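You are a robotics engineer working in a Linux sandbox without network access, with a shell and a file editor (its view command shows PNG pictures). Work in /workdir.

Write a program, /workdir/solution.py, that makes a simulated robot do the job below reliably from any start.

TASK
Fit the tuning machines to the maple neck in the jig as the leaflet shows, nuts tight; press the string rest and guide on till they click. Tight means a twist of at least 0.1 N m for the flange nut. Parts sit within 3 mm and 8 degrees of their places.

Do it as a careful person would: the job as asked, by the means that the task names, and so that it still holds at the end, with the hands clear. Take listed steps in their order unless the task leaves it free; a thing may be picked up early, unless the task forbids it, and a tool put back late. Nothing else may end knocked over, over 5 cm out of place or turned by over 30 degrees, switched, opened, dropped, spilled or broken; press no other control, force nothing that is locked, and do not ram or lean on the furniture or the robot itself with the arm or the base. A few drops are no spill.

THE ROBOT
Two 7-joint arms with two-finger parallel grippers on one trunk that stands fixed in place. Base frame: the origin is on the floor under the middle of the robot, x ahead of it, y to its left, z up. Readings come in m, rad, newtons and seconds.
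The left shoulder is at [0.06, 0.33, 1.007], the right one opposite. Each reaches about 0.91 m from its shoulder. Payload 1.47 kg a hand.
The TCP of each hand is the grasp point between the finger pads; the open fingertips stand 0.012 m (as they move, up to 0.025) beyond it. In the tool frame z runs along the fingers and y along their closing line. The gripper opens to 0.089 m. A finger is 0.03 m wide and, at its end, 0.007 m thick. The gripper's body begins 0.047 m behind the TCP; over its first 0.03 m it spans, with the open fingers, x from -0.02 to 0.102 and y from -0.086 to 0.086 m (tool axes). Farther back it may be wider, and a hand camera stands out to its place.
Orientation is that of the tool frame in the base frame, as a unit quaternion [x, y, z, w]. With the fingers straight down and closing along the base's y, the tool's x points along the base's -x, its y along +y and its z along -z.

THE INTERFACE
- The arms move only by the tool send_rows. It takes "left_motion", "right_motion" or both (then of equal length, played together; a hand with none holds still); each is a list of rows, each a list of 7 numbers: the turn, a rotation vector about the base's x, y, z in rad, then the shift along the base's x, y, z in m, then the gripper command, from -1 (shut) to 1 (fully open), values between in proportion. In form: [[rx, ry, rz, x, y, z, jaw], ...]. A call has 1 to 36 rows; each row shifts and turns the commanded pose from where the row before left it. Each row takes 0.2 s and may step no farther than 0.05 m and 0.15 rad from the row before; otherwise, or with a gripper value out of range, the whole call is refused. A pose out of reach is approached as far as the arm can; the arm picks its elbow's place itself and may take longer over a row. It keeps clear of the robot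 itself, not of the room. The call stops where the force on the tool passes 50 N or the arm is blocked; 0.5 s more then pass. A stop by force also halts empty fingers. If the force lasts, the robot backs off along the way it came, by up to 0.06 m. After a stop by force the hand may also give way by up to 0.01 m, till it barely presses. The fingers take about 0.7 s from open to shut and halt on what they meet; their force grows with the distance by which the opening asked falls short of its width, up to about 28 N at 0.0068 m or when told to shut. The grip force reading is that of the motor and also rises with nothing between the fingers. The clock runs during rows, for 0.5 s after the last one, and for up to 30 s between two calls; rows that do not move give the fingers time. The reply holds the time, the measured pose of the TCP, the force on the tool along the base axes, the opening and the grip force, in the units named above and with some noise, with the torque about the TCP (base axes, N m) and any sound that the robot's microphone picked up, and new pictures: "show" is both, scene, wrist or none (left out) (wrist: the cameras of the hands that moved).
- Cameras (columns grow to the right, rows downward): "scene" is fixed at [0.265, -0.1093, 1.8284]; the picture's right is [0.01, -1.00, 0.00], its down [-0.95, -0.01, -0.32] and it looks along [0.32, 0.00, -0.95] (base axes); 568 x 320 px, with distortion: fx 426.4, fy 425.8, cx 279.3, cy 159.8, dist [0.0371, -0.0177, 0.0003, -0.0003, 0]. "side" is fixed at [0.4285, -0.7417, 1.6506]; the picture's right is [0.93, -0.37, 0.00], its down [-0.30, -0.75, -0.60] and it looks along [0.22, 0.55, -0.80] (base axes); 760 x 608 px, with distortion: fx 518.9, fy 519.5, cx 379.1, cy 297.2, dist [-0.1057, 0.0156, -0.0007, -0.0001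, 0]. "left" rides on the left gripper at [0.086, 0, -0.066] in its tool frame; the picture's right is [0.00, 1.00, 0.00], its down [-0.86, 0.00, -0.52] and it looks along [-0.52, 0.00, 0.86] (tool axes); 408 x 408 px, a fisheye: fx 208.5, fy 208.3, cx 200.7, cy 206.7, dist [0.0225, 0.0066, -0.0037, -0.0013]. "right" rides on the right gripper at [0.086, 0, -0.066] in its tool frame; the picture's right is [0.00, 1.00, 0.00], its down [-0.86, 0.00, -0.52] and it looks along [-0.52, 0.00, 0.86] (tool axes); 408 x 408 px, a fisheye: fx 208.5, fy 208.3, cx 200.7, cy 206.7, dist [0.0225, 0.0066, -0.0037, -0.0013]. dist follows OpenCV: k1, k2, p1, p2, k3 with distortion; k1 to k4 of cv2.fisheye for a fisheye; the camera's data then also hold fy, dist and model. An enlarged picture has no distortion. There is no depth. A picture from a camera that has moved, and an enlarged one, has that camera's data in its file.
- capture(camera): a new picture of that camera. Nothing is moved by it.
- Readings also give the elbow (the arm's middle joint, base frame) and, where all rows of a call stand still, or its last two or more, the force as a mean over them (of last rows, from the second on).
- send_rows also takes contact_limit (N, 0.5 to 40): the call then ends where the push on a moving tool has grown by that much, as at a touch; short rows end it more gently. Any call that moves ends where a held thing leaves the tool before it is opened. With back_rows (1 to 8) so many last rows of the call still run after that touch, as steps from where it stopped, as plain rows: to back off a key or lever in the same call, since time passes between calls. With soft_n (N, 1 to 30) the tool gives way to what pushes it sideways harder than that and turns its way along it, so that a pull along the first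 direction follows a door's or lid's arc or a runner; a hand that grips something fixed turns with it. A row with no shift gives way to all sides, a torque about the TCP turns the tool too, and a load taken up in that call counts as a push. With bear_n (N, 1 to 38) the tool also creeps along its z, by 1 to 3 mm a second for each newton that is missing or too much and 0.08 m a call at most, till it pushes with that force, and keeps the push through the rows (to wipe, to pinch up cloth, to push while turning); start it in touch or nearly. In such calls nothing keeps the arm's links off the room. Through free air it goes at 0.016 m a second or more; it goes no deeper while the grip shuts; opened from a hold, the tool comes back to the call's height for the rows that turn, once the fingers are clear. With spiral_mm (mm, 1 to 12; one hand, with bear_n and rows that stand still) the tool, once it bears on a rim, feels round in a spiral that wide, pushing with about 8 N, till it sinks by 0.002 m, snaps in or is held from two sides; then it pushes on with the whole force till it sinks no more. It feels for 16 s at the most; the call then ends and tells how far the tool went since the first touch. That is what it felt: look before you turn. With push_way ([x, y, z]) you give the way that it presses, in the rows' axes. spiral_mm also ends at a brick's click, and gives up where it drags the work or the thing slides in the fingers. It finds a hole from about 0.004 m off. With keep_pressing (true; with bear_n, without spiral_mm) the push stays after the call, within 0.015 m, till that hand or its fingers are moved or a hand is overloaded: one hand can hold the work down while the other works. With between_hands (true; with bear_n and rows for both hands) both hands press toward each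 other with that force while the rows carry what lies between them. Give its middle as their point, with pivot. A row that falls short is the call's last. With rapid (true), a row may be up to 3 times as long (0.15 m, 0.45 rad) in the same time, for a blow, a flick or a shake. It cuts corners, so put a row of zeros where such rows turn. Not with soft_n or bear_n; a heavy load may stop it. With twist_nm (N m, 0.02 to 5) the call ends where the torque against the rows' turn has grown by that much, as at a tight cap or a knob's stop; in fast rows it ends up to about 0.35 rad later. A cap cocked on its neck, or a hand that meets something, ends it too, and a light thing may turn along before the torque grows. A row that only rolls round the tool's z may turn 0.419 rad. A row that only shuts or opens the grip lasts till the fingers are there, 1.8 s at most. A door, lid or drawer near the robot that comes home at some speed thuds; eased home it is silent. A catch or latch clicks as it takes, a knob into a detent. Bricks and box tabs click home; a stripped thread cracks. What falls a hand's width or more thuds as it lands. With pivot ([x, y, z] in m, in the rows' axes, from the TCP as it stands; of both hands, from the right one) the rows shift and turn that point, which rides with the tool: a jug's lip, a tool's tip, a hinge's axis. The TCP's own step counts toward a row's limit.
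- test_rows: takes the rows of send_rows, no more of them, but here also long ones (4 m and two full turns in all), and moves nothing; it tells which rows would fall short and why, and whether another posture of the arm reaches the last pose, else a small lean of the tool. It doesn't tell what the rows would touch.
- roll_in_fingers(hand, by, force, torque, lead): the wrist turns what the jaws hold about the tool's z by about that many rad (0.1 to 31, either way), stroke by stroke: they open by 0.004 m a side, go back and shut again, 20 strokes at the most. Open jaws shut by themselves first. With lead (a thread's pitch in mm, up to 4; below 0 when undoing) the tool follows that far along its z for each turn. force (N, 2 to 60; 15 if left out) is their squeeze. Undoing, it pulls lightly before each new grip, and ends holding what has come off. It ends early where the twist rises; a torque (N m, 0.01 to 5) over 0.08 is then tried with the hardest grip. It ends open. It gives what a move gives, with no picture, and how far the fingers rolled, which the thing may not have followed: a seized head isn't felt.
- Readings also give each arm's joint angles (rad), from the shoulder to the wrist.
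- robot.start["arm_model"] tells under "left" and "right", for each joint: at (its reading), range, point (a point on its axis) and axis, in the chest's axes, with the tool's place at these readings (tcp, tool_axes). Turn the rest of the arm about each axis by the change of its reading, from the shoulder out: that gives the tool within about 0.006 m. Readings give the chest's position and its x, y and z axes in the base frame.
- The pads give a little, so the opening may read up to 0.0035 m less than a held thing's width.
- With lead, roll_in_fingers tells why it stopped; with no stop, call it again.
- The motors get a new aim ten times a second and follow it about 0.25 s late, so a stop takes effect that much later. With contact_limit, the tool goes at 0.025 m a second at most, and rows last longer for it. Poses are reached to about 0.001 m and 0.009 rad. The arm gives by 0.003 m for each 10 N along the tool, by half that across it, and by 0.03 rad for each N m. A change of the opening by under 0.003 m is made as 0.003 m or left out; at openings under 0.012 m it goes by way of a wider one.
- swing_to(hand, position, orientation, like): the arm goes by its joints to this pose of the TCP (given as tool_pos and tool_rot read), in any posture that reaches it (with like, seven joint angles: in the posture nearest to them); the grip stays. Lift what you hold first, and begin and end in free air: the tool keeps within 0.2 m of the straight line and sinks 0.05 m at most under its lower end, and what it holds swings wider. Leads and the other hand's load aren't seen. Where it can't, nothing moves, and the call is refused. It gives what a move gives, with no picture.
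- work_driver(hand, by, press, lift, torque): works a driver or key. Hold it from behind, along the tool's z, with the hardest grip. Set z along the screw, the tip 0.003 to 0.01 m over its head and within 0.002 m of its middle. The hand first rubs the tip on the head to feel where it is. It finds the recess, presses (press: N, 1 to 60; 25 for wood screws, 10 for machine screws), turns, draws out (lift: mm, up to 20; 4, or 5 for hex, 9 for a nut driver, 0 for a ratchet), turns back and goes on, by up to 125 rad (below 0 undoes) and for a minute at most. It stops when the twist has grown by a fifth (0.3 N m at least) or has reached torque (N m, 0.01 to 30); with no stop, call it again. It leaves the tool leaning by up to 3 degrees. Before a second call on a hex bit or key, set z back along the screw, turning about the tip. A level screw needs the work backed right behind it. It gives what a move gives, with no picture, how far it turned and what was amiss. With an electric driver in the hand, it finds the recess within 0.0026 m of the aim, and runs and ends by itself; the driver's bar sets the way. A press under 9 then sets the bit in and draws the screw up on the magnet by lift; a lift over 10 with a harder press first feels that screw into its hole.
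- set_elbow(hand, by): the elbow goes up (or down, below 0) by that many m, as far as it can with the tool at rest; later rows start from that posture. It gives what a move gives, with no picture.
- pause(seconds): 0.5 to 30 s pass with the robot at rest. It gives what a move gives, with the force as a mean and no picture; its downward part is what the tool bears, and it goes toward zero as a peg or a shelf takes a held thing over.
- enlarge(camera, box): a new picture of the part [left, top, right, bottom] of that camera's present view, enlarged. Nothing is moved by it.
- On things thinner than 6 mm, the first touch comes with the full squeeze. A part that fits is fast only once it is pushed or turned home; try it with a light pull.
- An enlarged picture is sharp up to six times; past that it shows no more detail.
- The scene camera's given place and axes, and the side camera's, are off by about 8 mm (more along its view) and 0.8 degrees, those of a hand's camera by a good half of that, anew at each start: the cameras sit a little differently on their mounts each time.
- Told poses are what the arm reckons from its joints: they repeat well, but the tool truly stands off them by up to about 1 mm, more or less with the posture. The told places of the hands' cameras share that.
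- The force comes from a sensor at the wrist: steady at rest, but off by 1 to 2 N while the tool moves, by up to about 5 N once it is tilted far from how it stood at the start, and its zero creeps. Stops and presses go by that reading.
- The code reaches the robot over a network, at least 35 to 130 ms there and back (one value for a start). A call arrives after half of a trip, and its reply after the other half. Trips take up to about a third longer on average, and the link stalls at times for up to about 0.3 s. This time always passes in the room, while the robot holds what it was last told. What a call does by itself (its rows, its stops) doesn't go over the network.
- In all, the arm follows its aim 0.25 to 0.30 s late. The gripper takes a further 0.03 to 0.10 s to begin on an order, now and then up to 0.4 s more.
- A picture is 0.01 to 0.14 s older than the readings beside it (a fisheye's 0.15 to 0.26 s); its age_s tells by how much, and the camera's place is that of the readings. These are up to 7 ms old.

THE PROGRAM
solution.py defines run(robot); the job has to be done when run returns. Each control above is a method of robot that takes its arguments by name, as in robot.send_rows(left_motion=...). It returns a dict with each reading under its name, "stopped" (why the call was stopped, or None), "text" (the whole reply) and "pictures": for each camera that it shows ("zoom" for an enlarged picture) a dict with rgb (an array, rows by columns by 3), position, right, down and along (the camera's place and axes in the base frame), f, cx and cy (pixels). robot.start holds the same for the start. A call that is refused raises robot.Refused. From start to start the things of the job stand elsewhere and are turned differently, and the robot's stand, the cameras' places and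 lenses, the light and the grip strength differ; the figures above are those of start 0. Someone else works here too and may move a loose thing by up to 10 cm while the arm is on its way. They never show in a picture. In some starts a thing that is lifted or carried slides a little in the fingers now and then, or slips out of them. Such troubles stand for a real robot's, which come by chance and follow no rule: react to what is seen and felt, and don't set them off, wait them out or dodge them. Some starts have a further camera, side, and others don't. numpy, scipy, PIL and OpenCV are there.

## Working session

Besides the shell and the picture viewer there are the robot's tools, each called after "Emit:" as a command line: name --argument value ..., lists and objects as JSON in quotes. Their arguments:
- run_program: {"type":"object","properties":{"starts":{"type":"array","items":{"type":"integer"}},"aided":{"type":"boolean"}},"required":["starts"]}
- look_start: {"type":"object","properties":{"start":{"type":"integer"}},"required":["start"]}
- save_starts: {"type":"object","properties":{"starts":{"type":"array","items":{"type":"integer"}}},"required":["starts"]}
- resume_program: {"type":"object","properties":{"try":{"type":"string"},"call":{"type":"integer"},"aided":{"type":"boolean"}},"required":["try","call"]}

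Start 0 reads:
clock: 0.0
left_tool_pos: [0.3989, 0.235, 1.0647]
left_tool_rot: [0.0, 1.0, 0.0, 0.0]
left_force: [0.0, 0.0, 0.0]
left_wrist_torque: [0.0, 0.0, 0.0]
left_width: 0.0889
left_gripper_force: 0.0
left_joint angles: [0.443, -0.436, -0.136, 2.178, -0.058, 1.396, -2.812]
left_elbow: [-0.0059, 0.3689, 1.295]
right_tool_pos: [0.3734, -0.1189, 1.0688]
right_tool_rot: [0.001, 1.0, 0.0, 0.0]
right_force: [0.0, 0.0, 0.0]
right_wrist_torque: [0.0, 0.0, 0.0]
right_width: 0.0889
right_gripper_force: 0.0
right_joint angles: [1.089, -0.379, -0.407, 2.089, -0.148, 1.403, -2.407]
right_elbow: [0.049, -0.3962, 1.2968]
chest position: [-0.0001, -0.0001, 1.0072]
chest axes: [[1.0, -0.0004, 0.0], [0.0004, 1.0, 0.0], [0.0, 0.0, 1.0]]
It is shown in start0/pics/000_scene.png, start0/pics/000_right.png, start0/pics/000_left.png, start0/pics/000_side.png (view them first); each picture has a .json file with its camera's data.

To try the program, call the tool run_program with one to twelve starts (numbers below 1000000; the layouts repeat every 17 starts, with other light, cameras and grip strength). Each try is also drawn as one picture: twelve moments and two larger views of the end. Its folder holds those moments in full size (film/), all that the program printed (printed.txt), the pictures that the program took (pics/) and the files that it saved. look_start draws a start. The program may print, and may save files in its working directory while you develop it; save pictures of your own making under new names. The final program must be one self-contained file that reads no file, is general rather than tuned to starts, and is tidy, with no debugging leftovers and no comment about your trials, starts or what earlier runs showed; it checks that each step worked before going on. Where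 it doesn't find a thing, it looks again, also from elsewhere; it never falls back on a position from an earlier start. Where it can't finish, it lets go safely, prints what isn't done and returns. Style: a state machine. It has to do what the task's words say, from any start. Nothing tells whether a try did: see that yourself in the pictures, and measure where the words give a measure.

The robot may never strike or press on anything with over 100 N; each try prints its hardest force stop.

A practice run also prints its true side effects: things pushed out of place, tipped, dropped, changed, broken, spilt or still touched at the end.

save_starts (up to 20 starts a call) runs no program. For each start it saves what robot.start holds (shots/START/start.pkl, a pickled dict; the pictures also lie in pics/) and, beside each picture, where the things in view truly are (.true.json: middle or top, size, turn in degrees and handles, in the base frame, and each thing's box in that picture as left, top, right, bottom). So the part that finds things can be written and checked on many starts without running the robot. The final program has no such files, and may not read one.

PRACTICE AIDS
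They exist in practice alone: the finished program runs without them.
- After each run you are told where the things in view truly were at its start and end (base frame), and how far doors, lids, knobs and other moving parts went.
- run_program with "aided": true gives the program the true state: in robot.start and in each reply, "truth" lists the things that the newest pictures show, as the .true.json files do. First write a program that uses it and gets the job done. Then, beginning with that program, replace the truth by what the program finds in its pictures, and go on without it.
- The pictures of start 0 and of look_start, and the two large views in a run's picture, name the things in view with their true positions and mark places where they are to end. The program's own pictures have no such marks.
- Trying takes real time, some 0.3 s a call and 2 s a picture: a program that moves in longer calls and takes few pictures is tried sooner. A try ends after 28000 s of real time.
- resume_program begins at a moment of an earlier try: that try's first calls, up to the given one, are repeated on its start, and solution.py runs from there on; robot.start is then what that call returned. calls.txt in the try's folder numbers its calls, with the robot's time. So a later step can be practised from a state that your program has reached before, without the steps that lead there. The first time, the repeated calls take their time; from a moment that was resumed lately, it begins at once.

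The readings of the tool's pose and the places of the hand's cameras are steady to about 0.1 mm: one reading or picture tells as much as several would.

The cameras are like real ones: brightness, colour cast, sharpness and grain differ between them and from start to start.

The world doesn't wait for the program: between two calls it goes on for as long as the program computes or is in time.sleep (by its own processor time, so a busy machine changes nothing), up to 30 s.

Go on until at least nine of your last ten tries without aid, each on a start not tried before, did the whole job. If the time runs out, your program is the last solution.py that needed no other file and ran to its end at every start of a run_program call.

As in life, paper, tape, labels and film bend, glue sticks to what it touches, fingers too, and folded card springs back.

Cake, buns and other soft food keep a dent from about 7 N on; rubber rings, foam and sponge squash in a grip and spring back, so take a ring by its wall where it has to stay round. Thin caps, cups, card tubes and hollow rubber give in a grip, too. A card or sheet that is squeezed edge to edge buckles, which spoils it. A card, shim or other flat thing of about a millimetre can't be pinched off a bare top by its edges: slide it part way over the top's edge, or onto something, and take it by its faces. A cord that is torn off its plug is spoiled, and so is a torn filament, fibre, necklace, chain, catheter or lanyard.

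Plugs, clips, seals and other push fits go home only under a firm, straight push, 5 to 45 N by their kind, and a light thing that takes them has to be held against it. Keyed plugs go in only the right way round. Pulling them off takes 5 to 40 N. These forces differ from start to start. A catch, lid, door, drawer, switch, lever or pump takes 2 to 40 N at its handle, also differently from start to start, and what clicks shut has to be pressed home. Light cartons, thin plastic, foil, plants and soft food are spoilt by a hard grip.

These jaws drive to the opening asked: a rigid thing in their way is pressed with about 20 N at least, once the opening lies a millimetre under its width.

```bash
cd /workdir; ls -laR . | head -50; cat start0/pics/*.json; nproc; free -g; python3 -V; pip list 2>/dev/null
```

```text
.:
total 16
drwxr-xr-x  4 agent agent 4096 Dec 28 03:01 .
drwxr-xr-x 22 root  root  4096 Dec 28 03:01 ..
drwxr-xr-x  2 agent agent 4096 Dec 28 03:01 pics
drwxr-xr-x  3 agent agent 4096 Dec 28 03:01 start0

./pics:
total 8
drwxr-xr-x 2 agent agent 4096 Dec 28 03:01 .
drwxr-xr-x 4 agent agent 4096 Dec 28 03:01 ..

./start0:
total 12
drwxr-xr-x 3 agent agent 4096 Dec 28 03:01 .
drwxr-xr-x 4 agent agent 4096 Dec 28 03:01 ..
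drwxr-xr-x 2 agent agent 4096 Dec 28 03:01 pics

./start0/pics:
total 1572
drwxr-xr-x 2 agent agent   4096 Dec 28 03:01 .
drwxr-xr-x 3 agent agent   4096 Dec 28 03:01 ..
-rw-r--r-- 1 agent agent    272 Jan  1  1970 000_left.json
-rw-r--r-- 1 agent agent 242574 Jan  1  1970 000_left.png
-rw-r--r-- 1 agent agent    275 Jan  1  1970 000_right.json
-rw-r--r-- 1 agent agent 275631 Jan  1  1970 000_right.png
-rw-r--r-- 1 agent agent    272 Jan  1  1970 000_scene.json
-rw-r--r-- 1 agent agent 297120 Jan  1  1970 000_scene.png
-rw-r--r-- 1 agent agent    277 Jan  1  1970 000_side.json
-rw-r--r-- 1 agent agent 761539 Jan  1  1970 000_side.png
{"position": [0.3134, 0.2353, 1.1313], "right": [0.0009, 1.0, -0.0009], "down": [0.855, -0.0003, 0.5187], "along": [0.5187, -0.0012, -0.855], "f": 208.5, "cx": 200.7, "cy": 206.7, "fy": 208.3, "dist": [0.0225, 0.0066, -0.0037, -0.0013], "model": "fisheye", "age_s": 0.224}{"position": [0.2875, -0.1195, 1.1354], "right": [0.0017, 1.0, -0.0011], "down": [0.8549, -0.0008, 0.5188], "along": [0.5188, -0.0018, -0.8549], "f": 208.5, "cx": 200.7, "cy": 206.7, "fy": 208.3, "dist": [0.0225, 0.0066, -0.0037, -0.0013], "model": "fisheye", "age_s": 0.227}{"position": [0.265, -0.1093, 1.8284], "right": [0.0053, -1.0, 0.0], "down": [-0.9459, -0.005, -0.3243], "along": [0.3243, 0.0017, -0.946], "f": 426.4, "cx": 279.3, "cy": 159.8, "fy": 425.8, "dist": [0.0371, -0.0177, 0.0003, -0.0003, 0], "model": "radial", "age_s": 0.056}{"position": [0.4285, -0.7417, 1.6506], "right": [0.9294, -0.369, 0.0], "down": [-0.2965, -0.747, -0.5951], "along": [0.2196, 0.5531, -0.8037], "f": 518.9, "cx": 379.1, "cy": 297.2, "fy": 519.5, "dist": [-0.1057, 0.0156, -0.0007, -0.0001, 0], "model": "radial", "age_s": 0.039}2
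               total        used        free      shared  buff/cache   available
Mem:               3           0           3           0           0           3
Swap:              0           0           0
Python 3.13.15
```

View /workdir/start0/pics/000_scene.png

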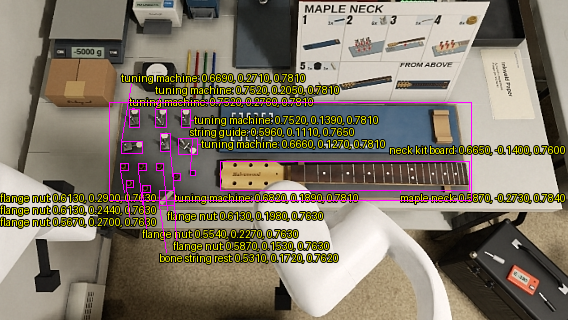

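View /workdir/start0/pics/000_right.png

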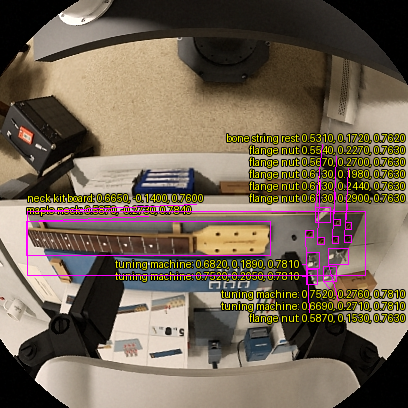

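View /workdir/start0/pics/000_left.png

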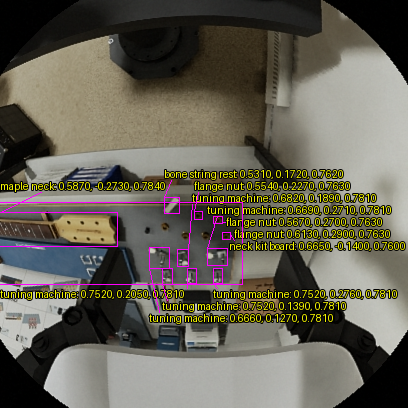

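View /workdir/start0/pics/000_side.png

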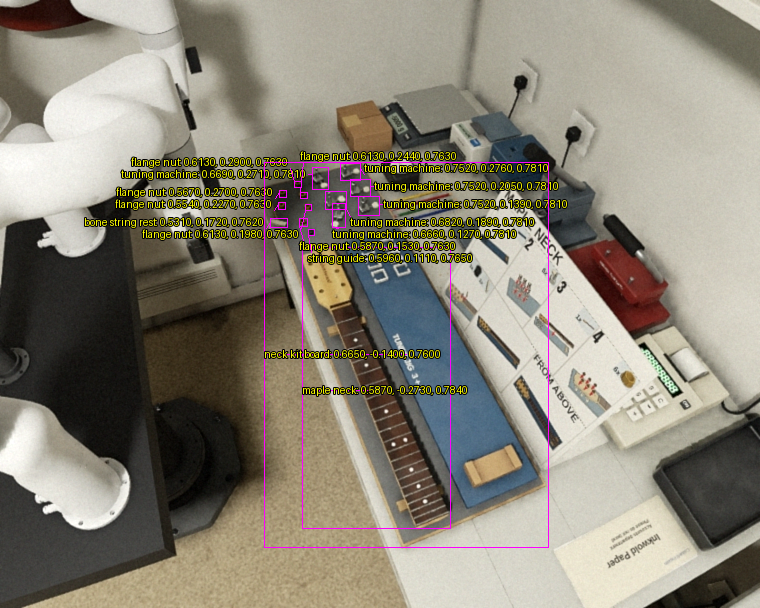

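Emit:
save_starts --starts '[0,1,2,3,4,5,6,7,8,9,10,11,12,13,14,15,16]'

```text
shots/0: start.pkl, pics/000_scene.true.json, pics/000_right.true.json, pics/000_left.true.json, pics/000_side.true.json
shots/1: start.pkl, pics/000_scene.true.json, pics/000_right.true.json, pics/000_left.true.json, pics/000_side.true.json
shots/2: start.pkl, pics/000_scene.true.json, pics/000_right.true.json, pics/000_left.true.json, pics/000_side.true.json
shots/3: start.pkl, pics/000_scene.true.json, pics/000_right.true.json, pics/000_left.true.json, pics/000_side.true.json
shots/4: start.pkl, pics/000_scene.true.json, pics/000_right.true.json, pics/000_left.true.json, pics/000_side.true.json
shots/5: start.pkl, pics/000_scene.true.json, pics/000_right.true.json, pics/000_left.true.json, pics/000_side.true.json
shots/6: start.pkl, pics/000_scene.true.json, pics/000_right.true.json, pics/000_left.true.json, pics/000_side.true.json
shots/7: start.pkl, pics/000_scene.true.json, pics/000_right.true.json, pics/000_left.true.json, pics/000_side.true.json
shots/8: start.pkl, pics/000_scene.true.json, pics/000_right.true.json, pics/000_left.true.json, pics/000_side.true.json
shots/9: start.pkl, pics/000_scene.true.json, pics/000_right.true.json, pics/000_left.true.json, pics/000_side.true.json
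shots/10: start.pkl, pics/000_scene.true.json, pics/000_right.true.json, pics/000_left.true.json, pics/000_side.true.json
shots/11: start.pkl, pics/000_scene.true.json, pics/000_right.true.json, pics/000_left.true.json, pics/000_side.true.json
shots/12: start.pkl, pics/000_scene.true.json, pics/000_right.true.json, pics/000_left.true.json, pics/000_side.true.json
shots/13: start.pkl, pics/000_scene.true.json, pics/000_right.true.json, pics/000_left.true.json, pics/000_side.true.json
shots/14: start.pkl, pics/000_scene.true.json, pics/000_right.true.json, pics/000_left.true.json, pics/000_side.true.json
shots/15: start.pkl, pics/000_scene.true.json, pics/000_right.true.json, pics/000_left.true.json, pics/000_side.true.json
shots/16: start.pkl, pics/000_scene.true.json, pics/000_right.true.json, pics/000_left.true.json, pics/000_side.true.json
```

```bash
cd /workdir; ls -R shots | head -40; python3 -c "import numpy, scipy, cv2, PIL; print(numpy.__version__, scipy.__version__, cv2.__version__, PIL.__version__)"; python3 -c "import matplotlib" ; python3 -c "import torch"; python3 -c "import sklearn"; which gcc g++ cc
```

```text
shots:
0
1
10
11
12
13
14
15
16
2
3
4
5
6
7
8
9

shots/0:
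pics
start.pkl

shots/0/pics:
000_left.json
000_left.png
000_left.true.json
000_right.json
000_right.png
000_right.true.json
000_scene.json
000_scene.png
000_scene.true.json
000_side.json
000_side.png
000_side.true.json

shots/1:
pics
start.pkl
2.3.5 1.16.1 4.12.0 12.3.0Traceback (most recent call last):
  File "<string>", line 1, in <module>
    import matplotlib
ModuleNotFoundError: No module named 'matplotlib'
Traceback (most recent call last):
  File "<string>", line 1, in <module>
    import torch
ModuleNotFoundError: No module named 'torch'
Traceback (most recent call last):
  File "<string>", line 1, in <module>
    import sklearn
ModuleNotFoundError: No module named 'sklearn'
which: no gcc in (/usr/local/sbin:/usr/local/bin:/usr/sbin:/usr/bin:/sbin:/bin)
which: no g++ in (/usr/local/sbin:/usr/local/bin:/usr/sbin:/usr/bin:/sbin:/bin)
which: no cc in (/usr/local/sbin:/usr/local/bin:/usr/sbin:/usr/bin:/sbin:/bin)
```

```bash
cd /workdir; cat shots/0/pics/000_scene.true.json; echo; python3 -c "
import pickle,numpy as np
d=pickle.load(open('shots/0/start.pkl','rb'))
for k,v in d.items():
    if k=='pictures':
        for c,p in v.items(): print(c,{a:(b.shape if a=='rgb' else b) for a,b in p.items()})
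    else: print(k,':',v)
"
```

```text
{"time_s": 0.0, "things": [{"name": "tuning machine", "centre": [0.752, 0.276, 0.781], "size": [0.022, 0.048, 0.044], "yaw": -84.0, "tilt": 0, "foot_top_z": [0.759, 0.803], "box": [129, 109, 139, 127]}, {"name": "tuning machine", "centre": [0.752, 0.205, 0.781], "size": [0.022, 0.048, 0.044], "yaw": -98.0, "tilt": 0, "foot_top_z": [0.759, 0.803], "box": [155, 109, 166, 127]}, {"name": "tuning machine", "centre": [0.752, 0.139, 0.781], "size": [0.022, 0.048, 0.044], "yaw": -87.0, "tilt": 0, "foot_top_z": [0.759, 0.803], "box": [181, 109, 190, 127]}, {"name": "tuning machine", "centre": [0.669, 0.271, 0.781], "size": [0.022, 0.048, 0.044], "yaw": -165.0, "tilt": 0, "foot_top_z": [0.759, 0.803], "box": [121, 141, 142, 153]}, {"name": "tuning machine", "centre": [0.682, 0.189, 0.781], "size": [0.022, 0.048, 0.044], "yaw": -81.0, "tilt": 0, "foot_top_z": [0.759, 0.803], "box": [160, 133, 170, 151]}, {"name": "tuning machine", "centre": [0.666, 0.127, 0.781], "size": [0.022, 0.048, 0.044], "yaw": 145.0, "tilt": 0, "foot_top_z": [0.759, 0.803], "box": [178, 138, 197, 154]}, {"name": "maple neck", "centre": [0.587, -0.273, 0.784], "size": [0.624, 0.074, 0.026], "yaw": -90.0, "tilt": 0, "foot_top_z": [0.771, 0.796], "box": [220, 161, 469, 190]}, {"name": "flange nut", "centre": [0.613, 0.29, 0.763], "size": [0.018, 0.018, 0.008], "yaw": -90.0, "tilt": 0, "foot_top_z": [0.759, 0.767], "box": [120, 163, 128, 170]}, {"name": "flange nut", "centre": [0.613, 0.244, 0.763], "size": [0.018, 0.018, 0.008], "yaw": -73.0, "tilt": 0, "foot_top_z": [0.759, 0.767], "box": [138, 163, 146, 170]}, {"name": "flange nut", "centre": [0.613, 0.198, 0.763], "size": [0.018, 0.018, 0.008], "yaw": -56.0, "tilt": 0, "foot_top_z": [0.759, 0.767], "box": [156, 163, 163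, 170]}, {"name": "flange nut", "centre": [0.567, 0.27, 0.763], "size": [0.018, 0.018, 0.008], "yaw": -39.0, "tilt": 0, "foot_top_z": [0.759, 0.767], "box": [126, 180, 133, 187]}, {"name": "flange nut", "centre": [0.554, 0.227, 0.763], "size": [0.018, 0.018, 0.008], "yaw": 79.0, "tilt": 0, "foot_top_z": [0.759, 0.767], "box": [142, 185, 150, 192]}, {"name": "flange nut", "centre": [0.587, 0.153, 0.763], "size": [0.018, 0.018, 0.008], "yaw": -38.0, "tilt": 0, "foot_top_z": [0.759, 0.767], "box": [173, 173, 180, 180]}, {"name": "bone string rest", "centre": [0.531, 0.172, 0.762], "size": [0.006, 0.042, 0.012], "yaw": 152.0, "tilt": 90, "foot_top_z": [0.759, 0.765], "box": [159, 190, 174, 205]}, {"name": "string guide", "centre": [0.596, 0.111, 0.765], "size": [0.012, 0.012, 0.012], "yaw": -173.0, "tilt": 0, "foot_top_z": [0.759, 0.77], "box": [190, 170, 195, 175]}, {"name": "neck kit board", "centre": [0.665, -0.14, 0.76], "size": [0.92, 0.27, 0.021], "yaw": -90.0, "tilt": 0, "foot_top_z": [0.75, 0.771], "box": [109, 102, 471, 200]}]}
stopped : None
text : clock: 0.0
left_tool_pos: [0.3989, 0.235, 1.0647]
left_tool_rot: [0.0, 1.0, 0.0, 0.0]
left_force: [0.0, 0.0, 0.0]
left_wrist_torque: [0.0, 0.0, 0.0]
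left_width: 0.0889
left_gripper_force: 0.0
left_joint angles: [0.443, -0.436, -0.136, 2.178, -0.058, 1.396, -2.812]
left_elbow: [-0.0059, 0.3689, 1.295]
right_tool_pos: [0.3734, -0.1189, 1.0688]
right_tool_rot: [0.001, 1.0, 0.0, 0.0]
right_force: [0.0, 0.0, 0.0]
right_wrist_torque: [0.0, 0.0, 0.0]
right_width: 0.0889
right_gripper_force: 0.0
right_joint angles: [1.089, -0.379, -0.407, 2.089, -0.148, 1.403, -2.407]
right_elbow: [0.049, -0.3962, 1.2968]
chest position: [-0.0001, -0.0001, 1.0072]
chest axes: [[1.0, -0.0004, 0.0], [0.0004, 1.0, 0.0], [0.0, 0.0, 1.0]]
clock : 0.0
left_tool_pos : [0.3989, 0.235, 1.0647]
left_tool_rot : [0.0, 1.0, 0.0, 0.0]
left_force : [0.0, 0.0, 0.0]
left_wrist_torque : [0.0, 0.0, 0.0]
left_width : 0.0889
left_gripper_force : 0.0
left_joint angles : [0.443, -0.436, -0.136, 2.178, -0.058, 1.396, -2.812]
left_elbow : [-0.0059, 0.3689, 1.295]
right_tool_pos : [0.3734, -0.1189, 1.0688]
right_tool_rot : [0.001, 1.0, 0.0, 0.0]
right_force : [0.0, 0.0, 0.0]
right_wrist_torque : [0.0, 0.0, 0.0]
right_width : 0.0889
right_gripper_force : 0.0
right_joint angles : [1.089, -0.379, -0.407, 2.089, -0.148, 1.403, -2.407]
right_elbow : [0.049, -0.3962, 1.2968]
chest position : [-0.0001, -0.0001, 1.0072]
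chest axes : [[1.0, -0.0004, 0.0], [0.0004, 1.0, 0.0], [0.0, 0.0, 1.0]]
scene {'position': array([ 0.265 , -0.1093,  1.8284]), 'right': array([ 0.0053, -1.    ,  0.    ]), 'down': array([-0.9459, -0.005 , -0.3243]), 'along': array([ 0.3243,  0.0017, -0.946 ]), 'f': 426.4, 'cx': 279.3, 'cy': 159.8, 'fy': 425.8, 'dist': array([ 0.0371, -0.0177,  0.0003, -0.0003,  0.    ]), 'model': 'radial', 'age_s': 0.056, 'rgb': (320, 568, 3)}
right {'position': array([ 0.2875, -0.1195,  1.1354]), 'right': array([ 0.0017,  1.    , -0.0011]), 'down': array([ 8.549e-01, -8.000e-04,  5.188e-01]), 'along': array([ 0.5188, -0.0018, -0.8549]), 'f': 208.5, 'cx': 200.7, 'cy': 206.7, 'fy': 208.3, 'dist': array([ 0.0225,  0.0066, -0.0037, -0.0013]), 'model': 'fisheye', 'age_s': 0.227, 'rgb': (408, 408, 3)}
left {'position': array([0.3134, 0.2353, 1.1313]), 'right': array([ 9.e-04,  1.e+00, -9.e-04]), 'down': array([ 8.550e-01, -3.000e-04,  5.187e-01]), 'along': array([ 0.5187, -0.0012, -0.855 ]), 'f': 208.5, 'cx': 200.7, 'cy': 206.7, 'fy': 208.3, 'dist': array([ 0.0225,  0.0066, -0.0037, -0.0013]), 'model': 'fisheye', 'age_s': 0.224, 'rgb': (408, 408, 3)}
side {'position': array([ 0.4285, -0.7417,  1.6506]), 'right': array([ 0.9294, -0.369 ,  0.    ]), 'down': array([-0.2965, -0.747 , -0.5951]), 'along': array([ 0.2196,  0.5531, -0.8037]), 'f': 518.9, 'cx': 379.1, 'cy': 297.2, 'fy': 519.5, 'dist': array([-1.057e-01,  1.560e-02, -7.000e-04, -1.000e-04,  0.000e+00]), 'model': 'radial', 'age_s': 0.039, 'rgb': (608, 760, 3)}
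arm_model : {'left': {'at': [0.44401, -0.43651, -0.13596, 2.17817, -0.05812, 1.39679, -2.81085], 'range': [[-3.05433, 3.05433], [-2.02458, 2.05949], [-3.05433, 3.05433], [-0.05236, 3.15905], [-3.05433, 3.05433], [-1.65806, 3.10669], [-3.05433, 3.05433]], 'point': [[0.06, 0.33, 0.0], [0.06, 0.33, 0.0], [-0.0519, 0.3832, 0.2655], [-0.0063, 0.3694, 0.2875], [0.3269, 0.2597, 0.3044], [0.3269, 0.2597, 0.3044], [0.3988, 0.235, 0.2074]], 'axis': [[0.0, 0.0, -1.0], [0.4296, 0.903, 0.0], [0.3818, -0.1817, -0.9062], [0.3148, 0.9474, -0.0573], [-0.9315, 0.3199, 0.1732], [0.3248, 0.9458, 0.0], [0.0, 0.0, 1.0]], 'slides': [False, False, False, False, False, False, False], 'tcp': [0.3988, 0.235, 0.0576], 'tool_axes': [[-1.0, 0.0002, 0.0], [0.0002, 1.0, 0.0], [0.0, 0.0, -1.0]]}, 'right': {'at': [1.08874, -0.37804, -0.40596, 2.08951, -0.14835, 1.40359, -2.40716], 'range': [[-3.05433, 3.05433], [-2.02458, 2.05949], [-3.05433, 3.05433], [-0.05236, 3.15905], [-3.05433, 3.05433], [-1.65806, 3.10669], [-3.05433, 3.05433]], 'point': [[0.06, -0.33, 0.0], [0.06, -0.33, 0.0], [0.0099, -0.4258, 0.2723], [0.049, -0.3957, 0.2901], [0.317, -0.1696, 0.3087], [0.317, -0.1696, 0.3087], [0.3735, -0.1187, 0.2117]], 'axis': [[0.0, 0.0, 1.0], [-0.8861, 0.4636, 0.0], [-0.1711, -0.327, 0.9294], [-0.6439, 0.7511, 0.1457], [0.7324, 0.6602, -0.1663], [-0.6695, 0.7428, -0.0001], [0.0001, 0.0, -1.0]], 'slides': [False, False, False, False, False, False, False], 'tcp': [0.3735, -0.1187, 0.0619], 'tool_axes': [[-1.0, 0.0008, -0.0001], [0.0008, 1.0, 0.0], [0.0001, 0.0, -1.0]]}}
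```

```bash
cd /workdir; python3 -c "
from PIL import Image
W=Image.new('RGB',(568*3,320*6))
for i in range(17):
    W.paste(Image.open(f'shots/{i}/pics/000_scene.png').resize((568,320)),((i%3)*568,(i//3)*320))
    print(Image.open(f'shots/{i}/pics/000_scene.png').size, Image.open(f'shots/{i}/pics/000_left.png').size)
W.save('pics/all_scene.png')
"
```

```text
(568, 320) (408, 408)
(568, 320) (408, 408)
(568, 320) (408, 408)
(568, 320) (408, 408)
(568, 320) (408, 408)
(568, 320) (408, 408)
(568, 320) (408, 408)
(568, 320) (408, 408)
(568, 320) (408, 408)
(568, 320) (408, 408)
(568, 320) (408, 408)
(568, 320) (408, 408)
(568, 320) (408, 408)
(568, 320) (408, 408)
(568, 320) (408, 408)
(568, 320) (408, 408)
(568, 320) (408, 408)
```

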